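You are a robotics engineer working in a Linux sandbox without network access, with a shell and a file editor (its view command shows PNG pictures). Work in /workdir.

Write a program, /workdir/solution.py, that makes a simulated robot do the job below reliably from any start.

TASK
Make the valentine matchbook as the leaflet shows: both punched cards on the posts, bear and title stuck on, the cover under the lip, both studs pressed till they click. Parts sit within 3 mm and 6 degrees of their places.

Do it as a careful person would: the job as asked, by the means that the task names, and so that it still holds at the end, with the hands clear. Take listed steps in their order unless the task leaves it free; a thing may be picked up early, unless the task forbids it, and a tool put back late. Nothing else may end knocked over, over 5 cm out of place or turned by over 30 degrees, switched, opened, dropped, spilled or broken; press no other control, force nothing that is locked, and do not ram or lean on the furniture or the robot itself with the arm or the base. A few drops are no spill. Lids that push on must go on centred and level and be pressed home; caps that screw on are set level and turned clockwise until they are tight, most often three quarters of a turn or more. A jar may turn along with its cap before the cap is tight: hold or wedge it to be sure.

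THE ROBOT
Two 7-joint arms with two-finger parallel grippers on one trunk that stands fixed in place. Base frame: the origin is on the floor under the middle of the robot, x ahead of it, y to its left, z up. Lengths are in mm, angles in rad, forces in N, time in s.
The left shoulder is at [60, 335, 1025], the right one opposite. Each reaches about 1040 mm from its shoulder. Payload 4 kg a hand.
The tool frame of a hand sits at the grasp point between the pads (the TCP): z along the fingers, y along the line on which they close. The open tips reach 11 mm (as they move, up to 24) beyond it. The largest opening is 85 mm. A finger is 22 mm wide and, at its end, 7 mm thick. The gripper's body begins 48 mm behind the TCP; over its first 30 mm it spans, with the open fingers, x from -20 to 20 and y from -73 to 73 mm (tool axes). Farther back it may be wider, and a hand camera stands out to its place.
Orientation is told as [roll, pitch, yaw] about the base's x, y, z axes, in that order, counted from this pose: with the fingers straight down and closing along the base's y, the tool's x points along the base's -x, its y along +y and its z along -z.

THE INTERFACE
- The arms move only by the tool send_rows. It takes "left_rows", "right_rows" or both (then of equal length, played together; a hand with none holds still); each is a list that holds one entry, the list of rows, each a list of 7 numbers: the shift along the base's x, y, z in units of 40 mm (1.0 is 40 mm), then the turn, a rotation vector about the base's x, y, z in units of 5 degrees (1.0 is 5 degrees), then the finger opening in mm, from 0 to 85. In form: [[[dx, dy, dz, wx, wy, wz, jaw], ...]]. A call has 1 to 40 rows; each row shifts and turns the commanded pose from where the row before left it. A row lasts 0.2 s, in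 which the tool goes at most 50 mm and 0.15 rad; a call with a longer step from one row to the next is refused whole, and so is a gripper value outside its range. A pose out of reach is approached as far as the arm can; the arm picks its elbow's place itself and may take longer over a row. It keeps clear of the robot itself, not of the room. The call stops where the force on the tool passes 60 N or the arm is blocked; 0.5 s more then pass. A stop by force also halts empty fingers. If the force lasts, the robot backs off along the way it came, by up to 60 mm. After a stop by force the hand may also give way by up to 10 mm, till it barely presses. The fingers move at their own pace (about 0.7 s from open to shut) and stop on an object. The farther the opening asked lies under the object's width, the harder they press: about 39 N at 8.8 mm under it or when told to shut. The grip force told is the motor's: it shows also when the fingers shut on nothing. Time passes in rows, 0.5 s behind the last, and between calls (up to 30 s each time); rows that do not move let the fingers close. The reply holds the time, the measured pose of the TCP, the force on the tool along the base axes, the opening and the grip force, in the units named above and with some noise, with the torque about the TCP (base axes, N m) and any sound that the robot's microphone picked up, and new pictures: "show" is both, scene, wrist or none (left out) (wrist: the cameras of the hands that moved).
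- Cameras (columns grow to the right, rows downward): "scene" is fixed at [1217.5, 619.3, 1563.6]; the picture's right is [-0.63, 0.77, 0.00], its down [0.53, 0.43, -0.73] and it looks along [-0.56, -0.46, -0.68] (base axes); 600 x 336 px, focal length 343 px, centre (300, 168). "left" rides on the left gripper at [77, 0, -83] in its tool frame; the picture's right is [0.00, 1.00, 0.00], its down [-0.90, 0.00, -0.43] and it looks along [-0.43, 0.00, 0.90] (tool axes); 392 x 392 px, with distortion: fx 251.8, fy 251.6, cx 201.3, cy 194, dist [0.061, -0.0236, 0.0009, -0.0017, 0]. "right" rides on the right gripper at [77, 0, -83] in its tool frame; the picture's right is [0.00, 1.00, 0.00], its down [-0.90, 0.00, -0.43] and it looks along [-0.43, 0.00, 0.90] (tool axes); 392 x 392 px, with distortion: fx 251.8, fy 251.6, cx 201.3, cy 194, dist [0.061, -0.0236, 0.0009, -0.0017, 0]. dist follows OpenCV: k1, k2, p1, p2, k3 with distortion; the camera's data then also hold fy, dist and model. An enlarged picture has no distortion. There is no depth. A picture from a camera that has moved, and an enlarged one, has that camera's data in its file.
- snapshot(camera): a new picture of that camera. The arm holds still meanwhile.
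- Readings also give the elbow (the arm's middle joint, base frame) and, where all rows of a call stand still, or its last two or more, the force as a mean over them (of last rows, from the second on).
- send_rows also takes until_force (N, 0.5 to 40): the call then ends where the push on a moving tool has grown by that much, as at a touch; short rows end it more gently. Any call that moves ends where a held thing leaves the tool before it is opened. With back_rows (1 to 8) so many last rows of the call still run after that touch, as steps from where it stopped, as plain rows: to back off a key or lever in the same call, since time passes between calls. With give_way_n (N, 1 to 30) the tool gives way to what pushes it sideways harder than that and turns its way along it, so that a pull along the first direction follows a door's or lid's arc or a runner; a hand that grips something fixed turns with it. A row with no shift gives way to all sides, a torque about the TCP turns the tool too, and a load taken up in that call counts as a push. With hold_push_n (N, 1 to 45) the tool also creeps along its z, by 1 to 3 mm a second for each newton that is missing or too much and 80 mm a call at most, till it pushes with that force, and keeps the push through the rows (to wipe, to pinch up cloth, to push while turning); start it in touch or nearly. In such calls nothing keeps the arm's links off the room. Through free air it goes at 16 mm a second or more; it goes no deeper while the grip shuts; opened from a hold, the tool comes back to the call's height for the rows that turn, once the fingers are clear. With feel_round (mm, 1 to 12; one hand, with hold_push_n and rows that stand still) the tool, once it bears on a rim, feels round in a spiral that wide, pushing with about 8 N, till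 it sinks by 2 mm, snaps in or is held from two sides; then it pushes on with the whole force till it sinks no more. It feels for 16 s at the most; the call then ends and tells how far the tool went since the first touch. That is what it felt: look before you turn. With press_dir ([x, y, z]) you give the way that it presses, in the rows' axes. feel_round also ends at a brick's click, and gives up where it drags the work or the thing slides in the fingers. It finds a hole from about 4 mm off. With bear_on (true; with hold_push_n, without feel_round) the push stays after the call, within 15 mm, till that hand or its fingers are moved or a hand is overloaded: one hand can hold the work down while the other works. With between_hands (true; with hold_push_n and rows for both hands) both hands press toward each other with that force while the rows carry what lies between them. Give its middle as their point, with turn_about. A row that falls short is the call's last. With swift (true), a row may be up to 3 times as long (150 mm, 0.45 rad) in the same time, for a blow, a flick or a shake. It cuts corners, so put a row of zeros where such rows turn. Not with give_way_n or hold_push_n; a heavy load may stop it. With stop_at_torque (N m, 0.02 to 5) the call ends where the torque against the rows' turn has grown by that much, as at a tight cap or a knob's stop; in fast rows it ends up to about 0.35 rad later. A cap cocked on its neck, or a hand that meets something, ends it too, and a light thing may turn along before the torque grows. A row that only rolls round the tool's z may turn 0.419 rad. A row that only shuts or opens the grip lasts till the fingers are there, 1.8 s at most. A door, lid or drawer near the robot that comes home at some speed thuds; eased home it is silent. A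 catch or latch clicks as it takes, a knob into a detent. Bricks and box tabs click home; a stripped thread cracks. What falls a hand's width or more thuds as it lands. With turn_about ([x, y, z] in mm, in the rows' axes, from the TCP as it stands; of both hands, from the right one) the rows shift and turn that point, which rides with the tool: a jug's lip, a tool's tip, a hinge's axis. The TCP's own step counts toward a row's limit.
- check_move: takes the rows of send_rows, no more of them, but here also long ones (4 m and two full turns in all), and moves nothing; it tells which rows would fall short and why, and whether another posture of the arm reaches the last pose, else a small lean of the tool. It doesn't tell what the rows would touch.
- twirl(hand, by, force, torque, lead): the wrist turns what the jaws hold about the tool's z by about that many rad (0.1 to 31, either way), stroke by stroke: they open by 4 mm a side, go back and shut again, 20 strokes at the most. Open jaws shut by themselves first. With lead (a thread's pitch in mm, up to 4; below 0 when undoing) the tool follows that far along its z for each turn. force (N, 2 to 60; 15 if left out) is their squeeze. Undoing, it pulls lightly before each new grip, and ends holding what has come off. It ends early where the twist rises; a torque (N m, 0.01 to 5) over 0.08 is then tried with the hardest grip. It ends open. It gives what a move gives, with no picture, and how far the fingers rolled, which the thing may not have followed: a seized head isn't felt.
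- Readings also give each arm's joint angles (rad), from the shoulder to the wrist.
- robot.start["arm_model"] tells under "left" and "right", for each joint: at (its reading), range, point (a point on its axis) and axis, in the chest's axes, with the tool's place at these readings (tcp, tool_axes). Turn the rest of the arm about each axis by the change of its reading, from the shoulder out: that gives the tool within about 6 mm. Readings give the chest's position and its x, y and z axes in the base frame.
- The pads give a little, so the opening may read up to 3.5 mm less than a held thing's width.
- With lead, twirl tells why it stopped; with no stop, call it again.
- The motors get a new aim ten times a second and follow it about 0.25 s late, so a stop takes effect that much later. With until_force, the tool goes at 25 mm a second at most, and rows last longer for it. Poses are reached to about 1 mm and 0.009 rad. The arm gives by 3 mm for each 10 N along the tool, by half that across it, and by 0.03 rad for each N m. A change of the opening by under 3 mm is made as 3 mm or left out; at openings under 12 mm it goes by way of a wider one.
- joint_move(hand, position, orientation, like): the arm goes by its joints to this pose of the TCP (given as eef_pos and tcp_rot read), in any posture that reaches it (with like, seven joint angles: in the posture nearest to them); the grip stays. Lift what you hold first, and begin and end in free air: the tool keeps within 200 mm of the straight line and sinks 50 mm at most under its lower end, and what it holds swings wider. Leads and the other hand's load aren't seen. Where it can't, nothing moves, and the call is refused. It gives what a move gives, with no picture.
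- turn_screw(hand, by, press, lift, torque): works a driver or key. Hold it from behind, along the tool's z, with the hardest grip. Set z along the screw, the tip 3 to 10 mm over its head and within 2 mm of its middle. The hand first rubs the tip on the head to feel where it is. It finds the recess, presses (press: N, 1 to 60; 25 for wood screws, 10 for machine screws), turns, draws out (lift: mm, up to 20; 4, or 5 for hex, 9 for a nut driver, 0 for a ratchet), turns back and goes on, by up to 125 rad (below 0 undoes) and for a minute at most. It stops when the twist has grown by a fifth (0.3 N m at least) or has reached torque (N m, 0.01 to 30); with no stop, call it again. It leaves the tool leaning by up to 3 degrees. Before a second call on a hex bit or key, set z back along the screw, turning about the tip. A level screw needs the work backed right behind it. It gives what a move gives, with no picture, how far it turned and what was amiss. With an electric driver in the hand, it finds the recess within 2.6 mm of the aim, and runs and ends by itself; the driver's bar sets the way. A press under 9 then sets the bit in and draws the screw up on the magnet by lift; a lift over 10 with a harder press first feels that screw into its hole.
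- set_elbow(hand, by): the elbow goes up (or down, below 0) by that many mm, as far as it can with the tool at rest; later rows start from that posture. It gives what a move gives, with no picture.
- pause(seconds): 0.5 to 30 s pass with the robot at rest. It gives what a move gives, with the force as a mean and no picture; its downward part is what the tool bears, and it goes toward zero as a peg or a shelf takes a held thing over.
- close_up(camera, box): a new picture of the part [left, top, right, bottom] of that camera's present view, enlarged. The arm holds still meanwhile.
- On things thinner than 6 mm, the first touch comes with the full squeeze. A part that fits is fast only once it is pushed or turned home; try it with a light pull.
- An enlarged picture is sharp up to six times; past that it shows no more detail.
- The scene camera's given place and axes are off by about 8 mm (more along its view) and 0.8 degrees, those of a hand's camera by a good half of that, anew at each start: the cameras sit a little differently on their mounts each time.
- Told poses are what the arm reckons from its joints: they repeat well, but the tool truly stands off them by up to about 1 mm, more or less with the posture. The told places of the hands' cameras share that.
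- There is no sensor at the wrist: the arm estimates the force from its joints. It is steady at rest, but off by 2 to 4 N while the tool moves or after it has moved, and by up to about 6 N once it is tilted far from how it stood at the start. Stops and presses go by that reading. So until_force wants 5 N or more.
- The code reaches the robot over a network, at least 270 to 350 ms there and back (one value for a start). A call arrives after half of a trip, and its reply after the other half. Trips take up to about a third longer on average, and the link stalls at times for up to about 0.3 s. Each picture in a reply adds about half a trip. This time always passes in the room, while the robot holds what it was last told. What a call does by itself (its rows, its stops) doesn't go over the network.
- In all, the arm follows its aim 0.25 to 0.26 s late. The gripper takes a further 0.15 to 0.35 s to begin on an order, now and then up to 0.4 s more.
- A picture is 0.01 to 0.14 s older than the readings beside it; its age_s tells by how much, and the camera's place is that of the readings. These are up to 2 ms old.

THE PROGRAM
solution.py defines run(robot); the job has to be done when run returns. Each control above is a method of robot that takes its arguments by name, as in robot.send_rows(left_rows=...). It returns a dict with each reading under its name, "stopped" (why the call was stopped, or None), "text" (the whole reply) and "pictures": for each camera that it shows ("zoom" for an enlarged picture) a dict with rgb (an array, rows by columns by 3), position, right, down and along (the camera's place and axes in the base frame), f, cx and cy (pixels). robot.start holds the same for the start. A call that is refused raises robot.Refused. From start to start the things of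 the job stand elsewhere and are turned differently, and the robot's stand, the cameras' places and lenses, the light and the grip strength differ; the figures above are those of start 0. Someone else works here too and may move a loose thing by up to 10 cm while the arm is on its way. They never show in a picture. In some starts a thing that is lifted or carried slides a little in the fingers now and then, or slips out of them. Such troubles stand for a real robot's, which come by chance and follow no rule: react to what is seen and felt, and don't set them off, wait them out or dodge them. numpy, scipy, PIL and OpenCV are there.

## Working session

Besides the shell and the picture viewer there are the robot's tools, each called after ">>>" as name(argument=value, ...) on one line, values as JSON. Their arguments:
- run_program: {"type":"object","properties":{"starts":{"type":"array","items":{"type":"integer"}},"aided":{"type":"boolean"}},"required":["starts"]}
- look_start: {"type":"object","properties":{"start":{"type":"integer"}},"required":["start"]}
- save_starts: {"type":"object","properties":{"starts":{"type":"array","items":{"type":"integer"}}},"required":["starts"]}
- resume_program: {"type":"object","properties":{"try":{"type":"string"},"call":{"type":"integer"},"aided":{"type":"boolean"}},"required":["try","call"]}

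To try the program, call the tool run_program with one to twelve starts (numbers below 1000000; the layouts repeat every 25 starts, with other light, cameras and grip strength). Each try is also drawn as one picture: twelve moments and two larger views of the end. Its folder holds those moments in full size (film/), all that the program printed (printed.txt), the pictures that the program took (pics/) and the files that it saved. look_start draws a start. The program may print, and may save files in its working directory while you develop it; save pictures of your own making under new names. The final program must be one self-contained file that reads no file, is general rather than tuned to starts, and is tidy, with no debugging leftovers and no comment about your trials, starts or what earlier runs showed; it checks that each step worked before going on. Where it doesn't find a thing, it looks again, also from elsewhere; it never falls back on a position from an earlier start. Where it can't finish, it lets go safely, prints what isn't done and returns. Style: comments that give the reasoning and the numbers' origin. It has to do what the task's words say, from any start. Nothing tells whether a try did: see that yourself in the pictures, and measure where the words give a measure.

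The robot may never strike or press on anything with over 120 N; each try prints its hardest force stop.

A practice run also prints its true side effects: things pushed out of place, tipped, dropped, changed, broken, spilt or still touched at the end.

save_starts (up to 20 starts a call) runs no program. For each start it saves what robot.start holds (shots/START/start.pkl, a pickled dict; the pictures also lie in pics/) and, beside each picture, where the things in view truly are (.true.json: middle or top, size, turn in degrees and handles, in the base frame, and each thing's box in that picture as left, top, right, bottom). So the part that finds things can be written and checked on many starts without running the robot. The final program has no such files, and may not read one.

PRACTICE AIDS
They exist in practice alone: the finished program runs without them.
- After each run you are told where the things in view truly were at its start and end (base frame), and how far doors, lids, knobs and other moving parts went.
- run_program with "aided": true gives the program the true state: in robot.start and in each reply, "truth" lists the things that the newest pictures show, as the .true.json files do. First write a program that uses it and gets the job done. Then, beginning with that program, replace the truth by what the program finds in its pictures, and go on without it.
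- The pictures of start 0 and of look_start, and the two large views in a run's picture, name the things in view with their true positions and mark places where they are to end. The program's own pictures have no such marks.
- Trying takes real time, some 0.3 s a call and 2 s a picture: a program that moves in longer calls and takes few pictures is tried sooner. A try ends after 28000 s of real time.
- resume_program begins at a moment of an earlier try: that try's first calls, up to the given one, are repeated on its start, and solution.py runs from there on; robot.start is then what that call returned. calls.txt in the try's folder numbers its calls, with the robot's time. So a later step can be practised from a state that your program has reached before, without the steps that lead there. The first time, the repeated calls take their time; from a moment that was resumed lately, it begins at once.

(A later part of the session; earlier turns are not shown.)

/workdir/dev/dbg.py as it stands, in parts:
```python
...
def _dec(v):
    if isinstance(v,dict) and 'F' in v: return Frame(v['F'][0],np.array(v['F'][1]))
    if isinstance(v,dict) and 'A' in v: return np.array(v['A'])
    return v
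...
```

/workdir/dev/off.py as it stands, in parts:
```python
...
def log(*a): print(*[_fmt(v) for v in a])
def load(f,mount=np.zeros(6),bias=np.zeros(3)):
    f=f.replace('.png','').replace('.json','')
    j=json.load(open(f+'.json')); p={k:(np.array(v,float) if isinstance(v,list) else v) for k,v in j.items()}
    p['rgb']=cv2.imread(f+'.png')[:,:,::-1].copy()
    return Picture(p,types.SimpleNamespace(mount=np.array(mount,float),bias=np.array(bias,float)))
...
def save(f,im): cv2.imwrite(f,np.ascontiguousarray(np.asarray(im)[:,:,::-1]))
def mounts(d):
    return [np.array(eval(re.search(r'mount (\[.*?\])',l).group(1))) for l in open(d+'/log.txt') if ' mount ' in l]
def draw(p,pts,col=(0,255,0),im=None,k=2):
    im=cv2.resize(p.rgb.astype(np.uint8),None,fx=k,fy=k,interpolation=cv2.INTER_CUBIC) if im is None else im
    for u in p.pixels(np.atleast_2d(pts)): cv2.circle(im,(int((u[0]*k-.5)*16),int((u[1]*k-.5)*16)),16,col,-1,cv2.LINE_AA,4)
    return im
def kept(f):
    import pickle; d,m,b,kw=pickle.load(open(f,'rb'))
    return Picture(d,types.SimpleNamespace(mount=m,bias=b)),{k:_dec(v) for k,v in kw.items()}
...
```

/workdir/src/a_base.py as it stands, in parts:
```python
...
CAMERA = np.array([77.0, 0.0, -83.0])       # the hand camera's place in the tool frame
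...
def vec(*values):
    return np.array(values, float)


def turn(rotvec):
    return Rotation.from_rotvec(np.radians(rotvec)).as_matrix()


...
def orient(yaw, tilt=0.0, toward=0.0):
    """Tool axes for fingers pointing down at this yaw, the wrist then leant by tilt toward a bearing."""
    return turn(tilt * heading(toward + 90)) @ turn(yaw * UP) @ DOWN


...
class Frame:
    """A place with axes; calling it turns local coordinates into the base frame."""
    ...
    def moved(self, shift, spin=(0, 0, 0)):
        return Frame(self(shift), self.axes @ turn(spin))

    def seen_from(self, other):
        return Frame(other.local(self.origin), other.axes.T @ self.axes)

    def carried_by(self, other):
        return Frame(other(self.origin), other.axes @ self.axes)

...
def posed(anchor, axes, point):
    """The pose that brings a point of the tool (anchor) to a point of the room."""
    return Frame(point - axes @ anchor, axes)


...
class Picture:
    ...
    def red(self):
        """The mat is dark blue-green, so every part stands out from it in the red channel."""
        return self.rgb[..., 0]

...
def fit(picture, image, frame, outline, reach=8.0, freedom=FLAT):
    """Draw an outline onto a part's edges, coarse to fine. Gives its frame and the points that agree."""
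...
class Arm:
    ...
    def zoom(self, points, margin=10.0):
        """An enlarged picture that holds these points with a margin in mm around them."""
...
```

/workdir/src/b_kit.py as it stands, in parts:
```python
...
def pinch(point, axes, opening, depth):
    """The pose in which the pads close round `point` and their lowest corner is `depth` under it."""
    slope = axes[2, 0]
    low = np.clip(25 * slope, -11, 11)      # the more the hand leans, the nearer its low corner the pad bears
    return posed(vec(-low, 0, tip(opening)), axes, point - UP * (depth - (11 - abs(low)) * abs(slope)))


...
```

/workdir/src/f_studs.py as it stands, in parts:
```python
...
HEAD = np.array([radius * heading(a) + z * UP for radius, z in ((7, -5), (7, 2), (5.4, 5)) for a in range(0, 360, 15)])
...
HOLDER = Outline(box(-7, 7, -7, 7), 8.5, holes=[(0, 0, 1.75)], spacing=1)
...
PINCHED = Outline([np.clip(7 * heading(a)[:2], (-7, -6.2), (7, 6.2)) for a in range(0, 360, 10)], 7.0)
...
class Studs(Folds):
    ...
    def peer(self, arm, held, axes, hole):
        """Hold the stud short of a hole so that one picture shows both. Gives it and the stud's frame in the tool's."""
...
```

```bash
cd /workdir; for s in 17 8 0; do echo == $s; sed -n '/CHECKPOINT setup/,/CHECKPOINT parked/p;/CHECKPOINT lip/,$p' runs/035_start$s/log.txt | grep -vE "rated|see stud|stud gripped|CHECKP|CRASH|REPLY right heard|rest " | cut -c1-130 | sed 's/red press stud//g'; grep CRASH runs/035_start$s/log.txt | cut -c300-; done
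```

```text
== 17
102.0 strays [-119.42, -142.6, -5.0] [-51.84, -160.26, -5.0]
112.3 stud [-118.98, -142.83, -8.0] [-0.0, -0.0, 1.0] error 0.31 ground -19.63
112.3 plan right [25.45, -25.46, -135.01] [31.17, -18.0, -120.01] [-75.0, -160.0, 5.5]
132.6 held stud [-0.14, -0.45, -0.0] 0.53
132.6    TRUE :[554, -212, 780] y-158.0 t1 | :[585, -190, 765] y88.0 t90
132.6 holder <[-74.82, -159.63, -2.58] y-0.02 t0.0> 1.00
145.2 in holder 5.00 [-0.6, 0.6, 6.8]
150.9    TRUE :[564, -189, 770] y-158.0 t0 | :[585, -190, 765] y88.0 t90
f.stand_up(point) | File "solution.py", line 1086, in stand_up | stud = self.inspect(point) | File "solution.py", line 970, in inspect | raise Failure("the red thing is not a stud") | <run_path>.Failure: the red thing is not a stud
== 8
106.6 strays [92.22, -247.23, -5.0] [103.07, 93.69, -5.0]
117.1 stud [88.12, -245.47, -0.0] [-0.0, 0.0, 1.0] error 0.28 ground -12.35
117.1 plan right [36.0, -0.15, -90.25] [36.0, -0.15, -90.25] [-75.0, -160.0, 5.5]
136.1 held stud [-0.01, -0.58, 0.0] 0.61
136.1    TRUE :[566, -165, 780] y-27.0 t0 | :[750, 113, 758] y-97.0 t180
136.1 holder <[-74.59, -159.64, -2.59] y-0.01 t0.0> 1.00
148.6 in holder 5.31 [-0.3, -0.9, 6.2]
154.3    TRUE :[565, -140, 770] y-28.0 t0 | :[750, 113, 758] y-97.0 t180
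163.2 stud [109.4, 93.74, -14.0] [0.0, 0.0, -1.0] error 0.24 ground -19.46
163.2 plan right [9.93, -17.36, -150.25] [20.0, -0.09, -90.25] [-72.0, -70.0, -4.0]
198.2 stud [-71.03, -70.38, -6.0] [0.0, 0.0, -1.0] error 0.20 ground -11.46
198.2 plan right [60.0, -0.26, -90.25] [-30.0, 0.13, -90.25] [-72.0, -70.0, -4.0]
233.6 stud [-70.6, -68.02, -4.0] [-0.05, -1.0, 0.0] error 0.29 ground -11.58
233.6 plan right [59.92, -3.06, -92.92] [-30.0, 0.13, -90.25] [-75.0, -205.0, 5.5]
253.6    TRUE :[565, -140, 770] y-28.0 t0 | :[566, -208, 781] y45.0 t1
253.6 holder <[-74.24, -205.49, -2.61] y-0.17 t0.0> 0.91
264.2 in holder 0.62 [-0.8, -2.1, 11.0]
270.4    REPLY right the right tool went since the first touch: [-2.8, -0.4, -3.5] / stopped in row 3 (right hand): it sank and be
nd=4, press_dir=[0, 0, -1]) | File "solution.py", line 308, in send | raise kind(f"the {self.side} hand was stopped: {reply['stopped']}") | <run_path>.Failure: the right hand was stopped: stopped in row 3 (right hand): it sank and bears again, or is held from two sides; the commanded pose is now the measured one
== 0
101.2 strays [-142.0, -296.31, -5.0] [99.98, -111.12, -5.0] [-58.03, 143.54, -5.0] [-56.69, 169.12, -5.0]
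108.0    REPLY right NEAR LIMIT q [33.0, 35.0, 46.0, 145.0, 49.0, -34.0, -49.0] tool [460.1, -328.1, 814.0]
112.6    REPLY right NEAR LIMIT q [41.0, 41.0, 62.0, 143.0, 64.0, -43.0, 27.0] tool [467.2, -335.4, 817.3]
112.6 stud [-140.85, -300.62, -12.0] [1.0, 0.0, -0.0] error 0.19 ground -20.38
112.6 plan right [0.0, -0.0, 0.22] [0.0, -0.0, -90.09] [-72.0, -70.0, -4.0]
147.5 stud [-72.52, -69.04, -4.0] [-0.01, -1.0, 0.0] error 0.26 ground -11.92
147.5 plan right [60.0, -0.63, -90.6] [-30.0, 0.05, -90.09] [-75.0, -160.0, 5.5]
167.5    TRUE :[567, -211, 782] y177.0 t2
167.5 holder <[-74.92, -159.71, -2.79] y0.13 t0.0> 0.85
176.3 in holder 1.07 [-0.3, -0.1, 7.0]
185.0    REPLY right the right tool went since the first touch: [-3.1, -3.3, -2.1] / stopped in row 3 (right hand): it sank and be
nd=4, press_dir=[0, 0, -1]) | File "solution.py", line 308, in send | raise kind(f"the {self.side} hand was stopped: {reply['stopped']}") | <run_path>.Failure: the right hand was stopped: stopped in row 3 (right hand): it sank and bears again, or is held from two sides; the commanded pose is now the measured one
```

```bash
cd /workdir; cat > /tmp/t.py <<'P'
exec(open('/workdir/dev/off.py').read())
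A=[]
def last(d,k=-1): return sorted(glob.glob(f'runs/{d}/pics/*zoom.png'))[k]
for d in('035_start8','035_start0'):
    p=load(last(d),mounts('runs/'+d)[0]); B=_dec([json.loads(l) for l in open(f'runs/{d}/state.jsonl')][0]['job']['board'])
    R=p.told.axes@np.column_stack([(0, 1, 0), (-0.902, 0, -0.431), (-0.431, 0, 0.902)]).T
    tool=posed(CAMERA,R,p.told.origin)
    st=Frame((0,0,0),turn((0,90,0))); held=st.seen_from(pinch(vec(0,0,0),orient(0,60,0),14,5.5)); g=held.carried_by(tool)
    im=draw(p,g(HEAD)); im=draw(p,g([(0,0,-z) for z in range(5,12)]),(255,255,0),im)
    fr,ag=fit(p,p.red(),B.moved((-75,-205 if '8' in d else -160,-2.5)),HOLDER,3.5,vec(4,4,2,0.01,0.01,3)); log(fr.seen_from(B),ag.mean(),g.seen_from(B))
    A.append(draw(p,fr(HOLDER.points),(0,0,255),im))
for f in sorted(glob.glob('runs/035_start[81]*/k*peer.pkl')):
    p,k=kept(f); rim=k['rim']; R,G=p.rgb[...,0],p.rgb[...,1]
    for im in(-G,np.minimum(R-1.6*G,0)-0.7*G):
        log(f,fit(p,im,rim,PINCHED,3,vec(2,2,0.01,0.01,0.01,0.01))[0].seen_from(rim).origin)
    A.append(draw(p,rim(PINCHED.points)))
A+=[cv2.resize(load(last('035_start17',k)).rgb.astype(np.uint8),None,fx=2,fy=2) for k in(-2,-1)]
save('/tmp/a.png',cv2.resize(np.vstack([np.hstack(A[:3]),np.hstack(A[3:])]),None,fx=0.7,fy=0.7,interpolation=cv2.INTER_AREA))
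P
python3 /tmp/t.py; grep rated runs/035_start17/log.txt
```

```text
<[-74.22, -206.01, -3.02] y-0.19 t0.0> 0.91 <[-73.1, -228.12, 13.63] y-89.96 t1.9>
<[-74.92, -160.78, -3.52] y0.14 t0.0> 0.85 <[-73.27, -183.92, 13.05] y-90.25 t2.0>
runs/035_start17/k0132.6_peer.pkl [-0.33, -0.78, -0.0]
runs/035_start17/k0132.6_peer.pkl [-0.11, -1.15, -0.0]
runs/035_start8/k0136.1_peer.pkl [-0.04, -0.94, -0.0]
runs/035_start8/k0136.1_peer.pkl [0.03, -0.85, -0.0]
112.3 rated [0.23, 0.31, 0.56, 0.57, 0.57, 0.56, 0.56, 0.55]
159.6 rated [4.26, 4.38, 4.26, 4.37, 4.37, 4.84, 4.15, 4.29]
```

View /tmp/a.png

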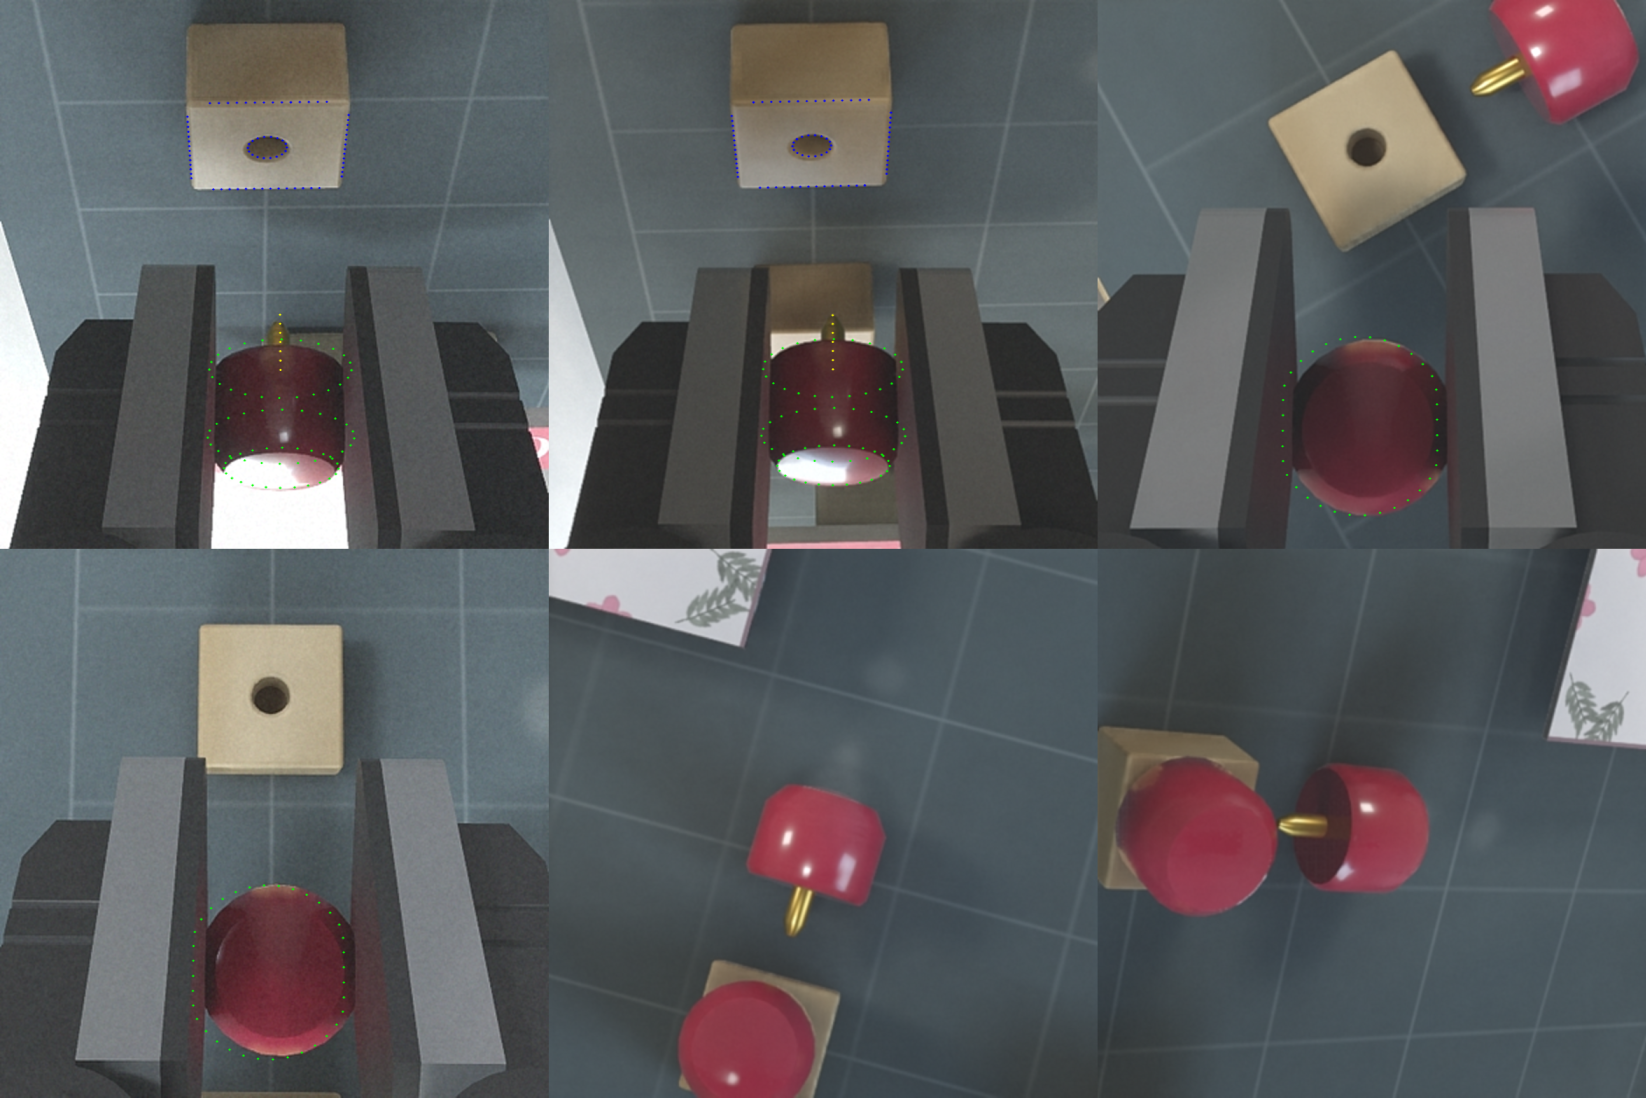

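```bash
cd /workdir && ls src dev && wc -l src/*.py dev/*.py && cat src/a_base.py
```

```text
dev:
base.py
build.sh
dbg.py
e1.py
e2.py
hh.py
last.sh
lay.py
leaf34.png
mont.py
off.py
stitch.py
util.py

src:
a_base.py
b_kit.py
c_job.py
d_parts.py
e_folds.py
f_studs.py
  387 src/a_base.py
   92 src/b_kit.py
  123 src/c_job.py
  161 src/d_parts.py
   92 src/e_folds.py
  283 src/f_studs.py
   91 dev/base.py
   64 dev/dbg.py
   16 dev/e1.py
    7 dev/e2.py
   11 dev/hh.py
   16 dev/lay.py
   12 dev/mont.py
   26 dev/off.py
   11 dev/stitch.py
   20 dev/util.py
 1412 total
"""Make the valentine matchbook: cards on the posts, bear, cover, lip, studs, title.

Lengths are in mm, angles in degrees, forces in N.  Places on the book are given in the book's frame:
origin in the middle of the back panel's upper face, y along the wrap toward the lip, z up.
The sizes of the parts were measured in enlarged pictures, their places on the book in the leaflet.
"""
import itertools

import cv2
import numpy as np
from scipy.ndimage import gaussian_filter1d, map_coordinates
from scipy.optimize import least_squares
from scipy.spatial.transform import Rotation

UP = np.array([0.0, 0.0, 1.0])
DOWN = np.diag([-1.0, 1.0, -1.0])           # tool axes at roll = pitch = yaw = 0
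CAMERA = np.array([77.0, 0.0, -83.0])       # the hand camera's place in the tool frame
WRIST, REACH = 309.0, 722.0                 # arm model: wrist behind the TCP; shoulder to wrist is 731 at most
YAW_RANGE = {"left": (-35.0, 305.0), "right": (-305.0, 25.0)}   # what the last joint allows
POSTURE = (-40, 25, -45, 80, 20, 85, 100)   # joint angles at rest; the right arm's are counted as a mirror image


class Failure(Exception):
    """A step could not be done; the text says what was seen or felt."""


class Slip(Failure):
    """What the fingers held has left them."""


# ---------------------------------------------------------------- geometry

def vec(*values):
    return np.array(values, float)


def turn(rotvec):
    return Rotation.from_rotvec(np.radians(rotvec)).as_matrix()


def rotvec(matrix):
    return np.degrees(Rotation.from_matrix(matrix).as_rotvec())


def heading(angle):
    return vec(np.cos(np.radians(angle)), np.sin(np.radians(angle)), 0)


def bearing(direction):
    return np.degrees(np.arctan2(direction[1], direction[0]))


def orient(yaw, tilt=0.0, toward=0.0):
    """Tool axes for fingers pointing down at this yaw, the wrist then leant by tilt toward a bearing."""
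    return turn(tilt * heading(toward + 90)) @ turn(yaw * UP) @ DOWN


def tip(opening):
    """How far the finger tips lie beyond the TCP: 11 mm open, 24.5 shut, on a 57.5 mm link."""
    return np.sqrt(57.5 ** 2 - (37 - (85.4 - opening) / 2) ** 2) - 33


class Frame:
    """A place with axes; calling it turns local coordinates into the base frame."""

    def __init__(self, origin, axes=np.eye(3)):
        self.origin, self.axes = np.array(origin, float), axes

    def __call__(self, *point):
        return self.origin + np.asarray(point[0] if len(point) == 1 else point, float) @ self.axes.T

    def local(self, points):
        return (np.asarray(points, float) - self.origin) @ self.axes

    def moved(self, shift, spin=(0, 0, 0)):
        return Frame(self(shift), self.axes @ turn(spin))

    def seen_from(self, other):
        return Frame(other.local(self.origin), other.axes.T @ self.axes)

    def carried_by(self, other):
        return Frame(other(self.origin), other.axes @ self.axes)

    @property
    def yaw(self):
        return bearing(self.axes[:, 0])

    def level(self):
        return Frame(self.origin, turn(self.yaw * UP))


def posed(anchor, axes, point):
    """The pose that brings a point of the tool (anchor) to a point of the room."""
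    return Frame(point - axes @ anchor, axes)


def raised(frame, by):
    return Frame(frame.origin + by * UP, frame.axes)


def carrying(held, place):
    """The pose that brings a part, which sits in the tool's frame as `held`, to a place."""
    return Frame((0, 0, 0)).seen_from(held).carried_by(place)


# ---------------------------------------------------------------- pictures

class Picture:
    """A picture whose camera pose is corrected by the calibration of the hand that took it."""

    def __init__(self, data, arm):
        self.data, self.arm = data, arm
        self.rgb = data["rgb"].astype(np.float32)
        axes = np.column_stack([data["right"], data["down"], data["along"]])
        self.told = Frame(data["position"], Rotation.from_matrix(axes).as_matrix())
        self.eye = self.mounted(arm.mount, arm.bias)

    def mounted(self, mount, bias):
        return Frame(self.told.origin + bias, self.told.axes).moved(mount[:3], mount[3:])

    def pixels(self, points):
        d, local = self.data, self.eye.local(points)
        depth = np.maximum(local[..., 2], 1.0)
        x, y = np.clip(local[..., 0] / depth, -1.2, 1.2), np.clip(local[..., 1] / depth, -1.2, 1.2)
        k1, k2, p1, p2, k3 = d["dist"] if d.get("dist") is not None else np.zeros(5)
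        r2 = x * x + y * y
        gain = 1 + r2 * (k1 + r2 * (k2 + r2 * k3))
        u = x * gain + 2 * p1 * x * y + p2 * (r2 + 2 * x * x)
        v = y * gain + p1 * (r2 + 2 * y * y) + 2 * p2 * x * y
        return np.stack([d["cx"] + d["f"] * u, d["cy"] + d.get("fy", d["f"]) * v], -1)

    def sample(self, image, points):
        """Values of a one-channel image at 3-D points; NaN outside the picture."""
        px = self.pixels(points) - 0.5
        return map_coordinates(image, [px[..., 1], px[..., 0]], order=1, cval=np.nan)

    def pixel_size(self, point):
        return np.linalg.norm(point - self.eye.origin) / self.data["f"]

    def red(self):
        """The mat is dark blue-green, so every part stands out from it in the red channel."""
        return self.rgb[..., 0]

    def redness(self):
        """About 0.4 on a stud, 0.27 on the lip and the title, under 0.15 on all else near the board."""
        red, green, _ = cv2.split(cv2.GaussianBlur(self.rgb, (0, 0), 0.8))
        return (red - green) / (red + green + 20)

    def likeness(self, points):
        """Brightest where the colour is that found at these points. Shadows count a third as much as hue."""
        own = [np.nanmedian(self.sample(self.rgb[..., k], points)) for k in range(3)]
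        change = cv2.GaussianBlur(self.rgb, (0, 0), 0.8) - np.nan_to_num(own).astype(np.float32)
        return -np.linalg.norm(change - 0.67 * change.mean(2, keepdims=True), axis=2)


def plane_grid(frame, half_x, half_y, step):
    x, y = np.meshgrid(np.arange(-half_x, half_x + step / 2, step),
                       np.arange(-half_y, half_y + step / 2, step), indexing="ij")
    return frame(np.stack([x, y, 0 * x], -1))


class Outline:
    """Points along a flat part's edge, on its upper face, with their outward normals."""

    def __init__(self, corners, thickness, holes=(), spacing=2.0, margin=2.0):
        corners = np.array([(x, y, 0.0) for x, y in corners]).reshape(-1, 3)
        points, normals = [], []
        for a, b in zip(corners, np.roll(corners, -1, 0)):
            length = np.linalg.norm(b - a)
            inset = min(margin, length / 3)
            for s in np.linspace(inset, length - inset, max(1, int(length / spacing))):
                points.append(a + (b - a) * s / length)
                normals.append(np.cross(b - a, UP) / length)
        for (x, y, radius), angle in itertools.product(holes, range(0, 360, 20)):
            points.append(vec(x, y, 0) + radius * heading(angle))
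            normals.append(-heading(angle))
        self.corners, self.thickness = corners, thickness
        self.points, self.normals = np.array(points), np.array(normals)


def box(x0, x1, y0, y1):
    return [(x0, y0), (x1, y0), (x1, y1), (x0, y1)]


def trace(picture, image, frame, outline, reach):
    """Look up to `reach` across the outline for the step from bright inside to dark outside.

    Gives which points found one, the rays to it in the camera's axes, and each one's uncertainty.
    """
    pixel = picture.pixel_size(frame.origin)
    blur = max(reach / 8, pixel)
    s = np.arange(-reach - 2 * blur, reach + 2 * blur, blur / 2)
    lines = outline.points[:, None] + s[:, None] * outline.normals[:, None]
    profile = picture.sample(image, frame(lines))
    seen = np.isfinite(profile).all(1)
    fall = -gaussian_filter1d(np.nan_to_num(profile), 2, axis=1, order=1, mode="nearest")
    rows, peak = np.arange(len(fall)), fall[:, 3:-3].argmax(1) + 3
    before, top, after = (fall[rows, peak + k] for k in (-1, 0, 1))
    seen &= (top >= before) & (top >= after) & (top > 0)
    if seen.any():
        seen &= top > 0.3 * np.percentile(top[seen], 75)
    offset = s[peak] + blur / 4 * (before - after) / np.minimum(before - 2 * top + after, -1e-6)
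    found = outline.points + offset[:, None] * outline.normals
    # An edge that faces the camera shows its cut side too, which may pass for part or for ground.
    view = frame.local(picture.eye.origin) - outline.points
    side = outline.thickness * np.maximum((view * outline.normals).sum(1) / view[:, 2], 0)
    found -= 0.5 * side[:, None] * outline.normals
    return seen, picture.eye.local(frame(found[seen])), (max(reach / 8, 0.5 * pixel, 0.1) + side)[seen]


def misfit(eye, frame, outline, seen, rays, sigma):
    """By how many sigmas the traced rays miss the outline when the part lies at `frame`."""
    eye = eye.seen_from(frame)
    rays = rays @ eye.axes.T
    hits = eye.origin - rays * (eye.origin[2] / rays[:, 2:])
    return ((hits - outline.points[seen]) * outline.normals[seen]).sum(1) / sigma


def tamed(residuals):
    """Cauchy weighting, so that edges of fingers, shadows or print do not pull a fit."""
    return np.sign(residuals) * np.sqrt(np.log1p(residuals ** 2))


FLAT = vec(20, 20, 0.01, 0.01, 0.01, 20)    # how free each of x, y, z and the three turns is in a fit


def fit(picture, image, frame, outline, reach=8.0, freedom=FLAT):
    """Draw an outline onto a part's edges, coarse to fine. Gives its frame and the points that agree."""
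    change, agree = np.zeros(6), np.zeros(len(outline.points), bool)
    finest = max(min(reach, 1.2), 3 * picture.pixel_size(frame.origin))
    for r in np.geomspace(max(reach, finest), finest, 4):
        edges = trace(picture, image, frame.moved(change[:3], change[3:]), outline, r)
        if edges[0].sum() < 8:
            return frame, agree

        def errors(c):
            return misfit(picture.eye, frame.moved(c[:3], c[3:]), outline, *edges)

        change = least_squares(lambda c: np.r_[tamed(errors(c)), c / freedom], change,
                               x_scale=np.minimum(freedom, 1), method="lm").x
    agree[np.flatnonzero(edges[0])[np.abs(errors(change)) < 2.5]] = True
    return frame.moved(change[:3], change[3:]), agree


# ---------------------------------------------------------------- arms

class Arm:
    """One arm, worked in base coordinates that are corrected by its own small `bias`."""

    def __init__(self, robot, side, shared):
        self.robot, self.side, self.shared = robot, side, shared
        sign = 1 if side == "left" else -1
        self.shoulder = vec(60, sign * 335, 1025)
        self.home = Frame((480, sign * 420, 1100), orient(sign * 90))     # higher than anything on the table
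        self.lens = robot.start["pictures"][side]
        self.mount, self.bias = np.zeros(6), np.zeros(3)
        self.jaw = 85.0
        self.aim = self.tool

    def reading(self, name):
        return self.shared["reply"][f"{self.side}_{name}"]

    @property
    def tool(self):
        return Frame(self.reading("eef_pos") + self.bias,
                     Rotation.from_euler("xyz", self.reading("tcp_rot")).as_matrix() @ DOWN)

    @property
    def support(self):
        """The upward force on the tool."""
        return self.reading("ft_force")[2]

    def lean_and_yaw(self, axes):
        """Split an orientation into a lean and a yaw within the wrist's range, so turns go the right way round."""
        back = -axes[:, 2]
        lean = np.degrees(np.arccos(np.clip(back[2], -1, 1))) * heading(bearing(back) + 90)
        yaw = bearing((turn(-lean) @ axes @ DOWN)[:, 0])
        middle = np.mean(YAW_RANGE[self.side])
        return np.r_[lean[:2], middle + (yaw - middle + 180) % 360 - 180]

    def reaches(self, pose):
        low, high = YAW_RANGE[self.side]
        return (np.linalg.norm(pose(0, 0, -WRIST) - self.shoulder) < REACH
                and low <= self.lean_and_yaw(pose.axes)[2] <= high)

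    def rows_to(self, pose, speed):
        """Rows of `speed` mm and at most 7.5 degrees from the present aim to a pose."""
        start, a, b = self.aim.origin, self.lean_and_yaw(self.aim.axes), self.lean_and_yaw(pose.axes)
        count = int(max(np.linalg.norm(pose.origin - start) / speed, np.linalg.norm(b - a) / 7.5)) + 1
        rows = []
        for part in np.linspace(0, 1, count + 1)[1:]:
            angles = a + (b - a) * part
            step = Frame(start + (pose.origin - start) * part, turn(vec(*angles[:2], 0)) @ orient(angles[2]))
            rows.append([*(step.origin - self.aim.origin) / 40, *rotvec(step.axes @ self.aim.axes.T) / 5, self.jaw])
            self.aim = step
        return rows

    def send(self, rows, rest=1, **options):
        rows = np.array(rows + [[0] * 6 + [self.jaw]] * rest, float).tolist()
        for first in range(0, len(rows), 40):
            reply = self.robot.send_rows(**{f"{self.side}_rows": [rows[first:first + 40]]}, **options)
            self.shared["reply"] = reply
            self.shared["snaps"] += "heard: snap" in reply["text"]
            log_reply(self, reply)
            if reply["stopped"]:
                self.aim = self.tool
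                kind = Slip if "left the tool" in reply["stopped"] else Failure
                raise kind(f"the {self.side} hand was stopped: {reply['stopped']}")

    def follow(self, *poses, speed=35.0, rest=1):
        """Go on from the commanded pose, as is right while touching something."""
        self.send([row for pose in poses for row in self.rows_to(pose, speed)], rest)

    def play(self, steps, speed):
        """Follow (pose, opening) pairs."""
        rows = []
        for pose, self.jaw in steps:
            rows += self.rows_to(pose, speed)
        self.send(rows, rest=2)

    def unwind(self):
        """Take up the rest pose with the elbow out and every joint far from its ends."""
        angles = Rotation.from_matrix(self.home.axes @ DOWN).as_euler("xyz")
        self.shared["reply"] = self.robot.joint_move(hand=self.side, position=self.home.origin.tolist(),
                                                     orientation=angles.tolist(), like=np.radians(POSTURE).tolist())
        log("unwound", self.side, np.degrees(self.reading("joint angles")).round(), self.reading("elbow"))
        self.aim = self.tool

    def shift(self, by, speed=10.0, rest=1):
        self.follow(Frame(self.aim.origin + by, self.aim.axes), speed=speed, rest=rest)

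    def go(self, *poses, speed=35.0, jaw=None):
        """Go through free air, from the measured pose so that errors do not add up."""
        self.aim = self.tool
        self.jaw = self.jaw if jaw is None else jaw
        self.follow(*poses, speed=speed)

    def lower(self, pose, *heights):
        """Come down over a pose by way of these heights.

        Joint friction scatters each stop by about 0.3 mm, so only half of what is left gets corrected.
        """
        self.go(raised(pose, heights[0]), speed=10)
        for height in heights[1:]:
            error = self.tool.seen_from(self.aim)
            self.aim = self.aim.moved(error.origin / 2, rotvec(error.axes) / 2)
            self.follow(raised(pose, height), speed=2)

    def grip(self, opening):
        self.jaw = opening
        self.send([], rest=5)
        return self.reading("grip_width")

    def press(self, force, step=2.0, depth=40.0):
        """Sink until the tool bears `force` more than now, or something clicks. Says whether it got that far.

        A force stop would make the other hand give way too, so this goes by steps. The arm yields
        aslant under load and would drag the loose wrap; each step takes that drift back.
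        """
        base, start, snaps = self.support, self.tool.origin, self.shared["snaps"]
        for _ in range(int(depth / step)):
            drift = (start - self.tool.origin) * vec(1, 1, 0)
            self.shift(0.8 * drift - UP * step, speed=1.0, rest=2)
            if self.support - base >= force or self.shared["snaps"] > snaps:
                return True
        return False

    def ease(self):
        """Take the load off without dragging what the tool bears on."""
        self.follow(self.tool, speed=3, rest=2)

    def snapshot(self):
        return Picture(self.robot.snapshot(camera=self.side)["pictures"][self.side], self)

    def zoom(self, points, margin=10.0):
        """An enlarged picture that holds these points with a margin in mm around them."""
        tool = self.tool
        axes = tool.axes @ np.column_stack([(0, 1, 0), (-0.902, 0, -0.431), (-0.431, 0, 0.902)])
        view = Picture(dict(self.lens, position=tool(CAMERA) - self.bias,
                            right=axes[:, 0], down=axes[:, 1], along=axes[:, 2]), self)
        points, size = np.atleast_2d(points), view.rgb.shape[0]
        px = np.clip(view.pixels(points), 0, size)
        half = np.ptp(px, axis=0).max() / 2 + margin / view.pixel_size(points.mean(0))
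        half = int(np.clip(half, size / 12 + 1, size / 2))
        u, v = np.clip((px.min(0) + px.max(0)) / 2, half, size - half).astype(int).tolist()
        reply = self.robot.close_up(camera=self.side, box=[u - half, v - half, u + half, v + half])
        return Picture(reply["pictures"]["zoom"], self)
```

```bash
cd /workdir && cat src/b_kit.py src/c_job.py
```

```text
# ---------------------------------------------------------------- the kit

WRAP_Z = 769.0                              # first guess of the wrap's height; each hand then feels it
MAT, TABLE = -11.0, -19.0                   # heights under the wrap's upper face
WRAP = Outline(box(-35, 35, -147, 82), 1.0, spacing=3)
POSTS, POST_TOP = ((18, 43), (-18, 43)), 6.6
CLOSED = Outline(box(-35, 35, -52.5, 52.5), 7.0, spacing=3)
SOCKETS = Outline([], 0.0, holes=[(18, 0, 1.3), (-18, 0, 1.3)])
HOLDERS, HOLDER_TOP, HOLDER_FLOOR = ((-75, -160), (-75, -205)), -2.5, -6.7
CARD = Outline(box(-29, 29, -48, 48), 1.2, holes=[(-18, 41, 3), (18, 41, 3)])
TITLE = Outline([(-28, -7), (28, -7), (28, 7), (-28, 7), (-20.4, 0)], 2.0)
BEAR = Outline([(-7.5, -32), (-2.8, -31.5), (-0.5, -29), (6.8, -28.1), (8.2, -26), (8.5, -23), (11.2, -19.8),
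                (10.6, -18.3), (7.8, -17.8), (7.4, -13), (12.4, -4.6), (12.7, -0.7), (9, 5.1), (9.4, 15.5),
                (5.2, 16.9), (4.6, 26.1), (6, 30.4), (4.2, 32.1), (-0.8, 30.3), (-5.9, 32.2), (-7.6, 30.3),
                (-5.9, 25.6), (-6.2, 17.1), (-9.4, 15.8), (-9.4, 3.7), (-12, 0.9), (-12.8, -2.3), (-9.4, -10.8),
                (-6.8, -13.1), (-7.4, -18.1), (-11.2, -21.9), (-9.2, -24.3), (-10, -26), (-9.4, -30.5)], 2.4)

# Boxes (x0, x1, y0, y1, top, slant in x per height) that a hand keeps out of: table, board, the craft
# things behind the board, and the leaflet's slanting stand on its left with the ribs that prop it.
ROOM = [(-160, 900, -900, 900, TABLE, 0), (-105, 95, -300, 240, MAT, 0), (150, 900, -900, 900, 40, 0),
        (-135, -62, 258, 750, 250, 0.52), (-60, 110, 330, 750, 250, 0)]


class Part:
    """A flat part: its bed on the board, where to look first, and its place on the book."""

    def __init__(self, name, outline, bed, place):
        self.name, self.outline, self.bed, self.place = name, outline, vec(*bed), vec(*place)
        self.half = np.abs(outline.corners).max(0)[:2]
        self.width = 2 * self.half[0]       # every part is pinched across x
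        self.frame = self.face = None       # where it was last seen, and its print as seen there


def hand_balls(opening):
    """Points and balls (x, y, z, radius) that stand for fingers, links, body, camera and wrist, in the tool frame."""
    end, half = tip(opening), opening / 2
    fingers = [(x, side * (half + out), end - back, 0) for x in (-11, -4, 4, 11) for side in (-1, 1)
               for out, back in ((0, 0), (7, 0), (7, 6), (14, 12), (14, 24))]
    links = [(0, side * (half / 2 + 30), -30, 18) for side in (-1, 1)]
    body = [(0, y, -63, 24) for y in (-50, -17, 17, 50)]
    return np.array(fingers + links + body + [(77, 0, -95, 25)] + [(0, 0, z, 46) for z in range(-125, -310, -45)])


def clearance(pose, opening, boxes):
    """The least distance between a hand and boxes that stand on the ground; pose and boxes share one frame."""
    balls, boxes = hand_balls(opening), np.array(boxes, float)
    x, y, z = pose(balls[:, :3]).T[..., None]
    x0, x1, y0, y1, top, slant = boxes.T
    gaps = np.stack([np.maximum(x0 + slant * z - x, x - x1 - slant * z), np.maximum(y0 - y, y - y1), z - top])
    distance = np.linalg.norm(np.maximum(gaps, 0), axis=0) + np.minimum(gaps.max(0), 0)
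    return (distance - balls[:, 3:]).min()


def pinch(point, axes, opening, depth):
    """The pose in which the pads close round `point` and their lowest corner is `depth` under it."""
    slope = axes[2, 0]
    low = np.clip(25 * slope, -11, 11)      # the more the hand leans, the nearer its low corner the pad bears
    return posed(vec(-low, 0, tip(opening)), axes, point - UP * (depth - (11 - abs(low)) * abs(slope)))


def paint(corners, size, step, yaw):
    """A polygon as a mask on a square plane_grid, turned by yaw."""
    corners = np.array(corners)[:, :2] @ turn(yaw * UP)[:2, :2].T
    mask = np.zeros((int(2 * size / step + 1.5),) * 2, np.uint8)
    cv2.fillPoly(mask, [np.round(((corners + size) / step)[:, ::-1] * 16).astype(np.int32)], 1, shift=4)
    return mask


def flatten(picture, image, frame, half_x, half_y, step):
    """A plane as seen from straight above; what is out of view gets the picture's median."""
    blur = max(0.5, 0.4 * step / picture.pixel_size(frame.origin))
    flat = picture.sample(cv2.GaussianBlur(image, (0, 0), blur), plane_grid(frame, half_x, half_y, step))
    return np.nan_to_num(flat, nan=np.median(image)).astype(np.float32)


def search(picture, image, around, half, outline, yaws, step=2.0, rim=8.0):
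    """Where on a plane a bright shape with a dark rim fits best. Gives its frame and the correlation."""
    size = np.ceil((np.linalg.norm(outline.corners, axis=1).max() + rim) / step) * step
    flat = flatten(picture, image, around, half[0] + size, half[1] + size, step)
    disc = cv2.getStructuringElement(cv2.MORPH_ELLIPSE, (int(2 * rim / step) + 1,) * 2)
    best = (around, -1.0)
    for yaw in yaws:
        shape = paint(outline.corners, size, step, yaw)
        score = cv2.matchTemplate(flat, shape.astype(np.float32), cv2.TM_CCOEFF_NORMED,
                                  mask=cv2.dilate(shape, disc).astype(np.float32))
        score = np.where(np.abs(score) <= 1, score, 0)
        i, j = np.unravel_index(score.argmax(), score.shape)
        if score[i, j] > best[1]:
            best = (around.moved(vec(i * step - half[0], j * step - half[1], 0), yaw * UP), float(score[i, j]))
    return best


# ---------------------------------------------------------------- the job

CORNER = vec(-11, 0, tip(0))                # the low corner of shut fingers when the camera is on the upper side
PRESSER = orient(118, 60, 118)              # the left hand's thin way in beside the right one, clear of the stand
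CALIBRATION_VIEWS = {                       # yaw, distance, lean, bearing of the lean, place along the wrap
    "right": [(-10, 280, 0, 180, -60), (-270, 230, 10, -90, -60), (-180, 200, 25, 180, -30), (-90, 140, 20, -90, 30)],
    "left": [(10, 280, 0, 180, 0), (270, 230, 10, 135, -30), (180, 200, 25, 180, -30), (90, 140, 15, 135, 20)]}


class Bench:
    """The two arms at the board: getting about, and finding the wrap."""

    def __init__(self, robot):
        self.shared = {"reply": robot.start, "snaps": 0}
        self.left, self.right = Arm(robot, "left", self.shared), Arm(robot, "right", self.shared)
        self.board = self.book = None       # the wrap where it first lay, and where it lies now

    def free(self, arm, pose, opening, boxes=(), margin=1.0):
        return arm.reaches(pose) and clearance(pose.seen_from(self.board), opening, ROOM + list(boxes)) > margin

    def gate(self):
        """The left hand's way in and out, in front of the leaflet stand."""
        return Frame(self.board(-150, 130, 220), orient(70))

    def travel(self, arm, pose, jaw=None, height=55.0):
        """Go up, over and down, with the finger tips at least `height` over the wrap on the way."""
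        here, level = arm.tool, self.board.origin[2] + height + 24
        path = [raised(here, level - here.origin[2])] if here.origin[2] < level else []
        if arm is self.left and (self.board.local(here.origin)[1] > 260) != (self.board.local(pose.origin)[1] > 260):
            path.append(self.gate())
        if pose.origin[2] < level:
            path.append(raised(pose, level - pose.origin[2]))
        arm.go(*path, pose, jaw=jaw)
        error = arm.tool.seen_from(pose)
        if np.linalg.norm(error.origin) > 4 or np.linalg.norm(rotvec(error.axes)) > 3:
            raise Failure(f"the {arm.side} arm did not reach the pose asked of it")

    def rest(self, arm, jaw=None):
        self.travel(arm, arm.home, jaw)
        log("rest", arm.side, np.degrees(arm.reading("joint angles")).round())
        if arm.reading("joint angles")[5] < 0:      # the wrist has flipped over on the way
            arm.unwind()

    def viewpoint(self, arm, target, yaw, distance, lean=0.0, toward=None, aside=10.0):
        """A pose with the target `distance` from the camera and `aside` degrees off the fingers' direction.

        The wrist leans toward the shoulder, or as asked, by as much more as reach and room need.
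        """
        toward = bearing(arm.shoulder - target) if toward is None else toward
        anchor = CAMERA + distance * (turn(vec(0, -aside, 0)) @ UP)
        for more, swing in itertools.product(range(0, 45, 3), (0, -25, 25)):
            pose = posed(anchor, orient(yaw, lean + more, toward + swing), target)
            if self.free(arm, pose, 85, margin=12):
                return pose
        raise Failure(f"the {arm.side} hand cannot look at {np.round(target)}")

    def find_wrap(self):
        """Find the long bright wrap on the dark board, from high above."""
        for y in (-60, -200, 60):
            self.right.go(Frame((560, y, 1090), orient(-20, 10, 180)))
            picture = self.right.snapshot()
            frame, score = search(picture, picture.red(), Frame((640, y, WRAP_Z)), (159, 219), WRAP,
                                  range(-24, 25, 3), step=3, rim=18)
            frame, agree = fit(picture, picture.red(), frame, WRAP)
            log("wrap coarse", frame, score, agree.mean())
            if score > 0.7 and agree.mean() > 0.6:
                self.book = self.board = frame
                return
        raise Failure("the wrap is not to be seen on the table")

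    def calibrate(self, arm):
        """Find how the camera sits on its mount, from views of the wrap and a touch. Gives the wrap's frame."""
        shots = []
        for yaw, distance, lean, toward, y in CALIBRATION_VIEWS[arm.side]:
            self.travel(arm, self.viewpoint(arm, self.book(0, y, 0), yaw, distance, lean, toward, aside=18), jaw=85)
            picture = arm.zoom(self.book(WRAP.corners), margin=18)
            frame, agree = fit(picture, picture.red(), self.book, WRAP, 14, vec(20, 20, 5, 0.5, 0.5, 5))
            log("view", arm.side, yaw, frame, agree.mean())
            if agree.mean() > 0.45:
                shots.append((picture, trace(picture, picture.red(), frame, WRAP, 2.0)))
        if len(shots) < 3:
            raise Failure(f"the {arm.side} camera does not show the wrap well enough")
        seen = self.solve_mount(shots, self.book, 20.0)[1]
        axes = orient(-90, 30, -90) if arm is self.right else PRESSER
        self.travel(arm, posed(CORNER, axes, seen(0, -10, 7)), jaw=0)
        if not arm.press(5, depth=20):
            raise Failure("the wrap is not felt where it is seen")
        height = arm.tool(CORNER)[2] + 0.3  # pad and card give that much under 5 N
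        log("felt", seen, height, arm.reading("ft_force"))
        arm.shift(15 * UP)
        arm.mount, wrap = self.solve_mount(shots, raised(seen, height - seen.origin[2]), 0.1)
        return wrap

    @staticmethod
    def solve_mount(shots, guess, height_error):
        # Unknowns and their spreads: the mount, the wrap's place and yaw, and the arm's own error in each view.
        spread = np.r_[4, 4, 10, [0.3] * 3, 20, 20, height_error, 5, ([0.4] * 3 + [0.05] * 3) * len(shots)]

        def wrap(c):
            return guess.level().moved(c[6:9], c[9] * UP)

        def errors(c):
            return np.concatenate([misfit(p.mounted(c[:6] + own, 0), wrap(c), WRAP, *edges)
                                   for (p, edges), own in zip(shots, c[10:].reshape(-1, 6))])

        c = np.zeros(len(spread))
        for weigh in (lambda r: r / 3, tamed):
            c = least_squares(lambda c: np.r_[weigh(errors(c)), c / spread], c, x_scale=spread, method="lm").x
        log("mount", c[:6], wrap(c), "rms", np.median(np.abs(errors(c))))
        return c[:6], wrap(c)

    def set_up(self):
        """Find the wrap and bring both hands to agree on where it is."""
        for arm in (self.left, self.right):
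            arm.go(raised(arm.tool, arm.home.origin[2] - arm.tool.origin[2]))
            arm.unwind()
        self.find_wrap()
        self.book = self.board = self.calibrate(self.right)
        self.rest(self.right)
        self.left.bias = self.book.origin - self.calibrate(self.left).origin
        self.rest(self.left)
```

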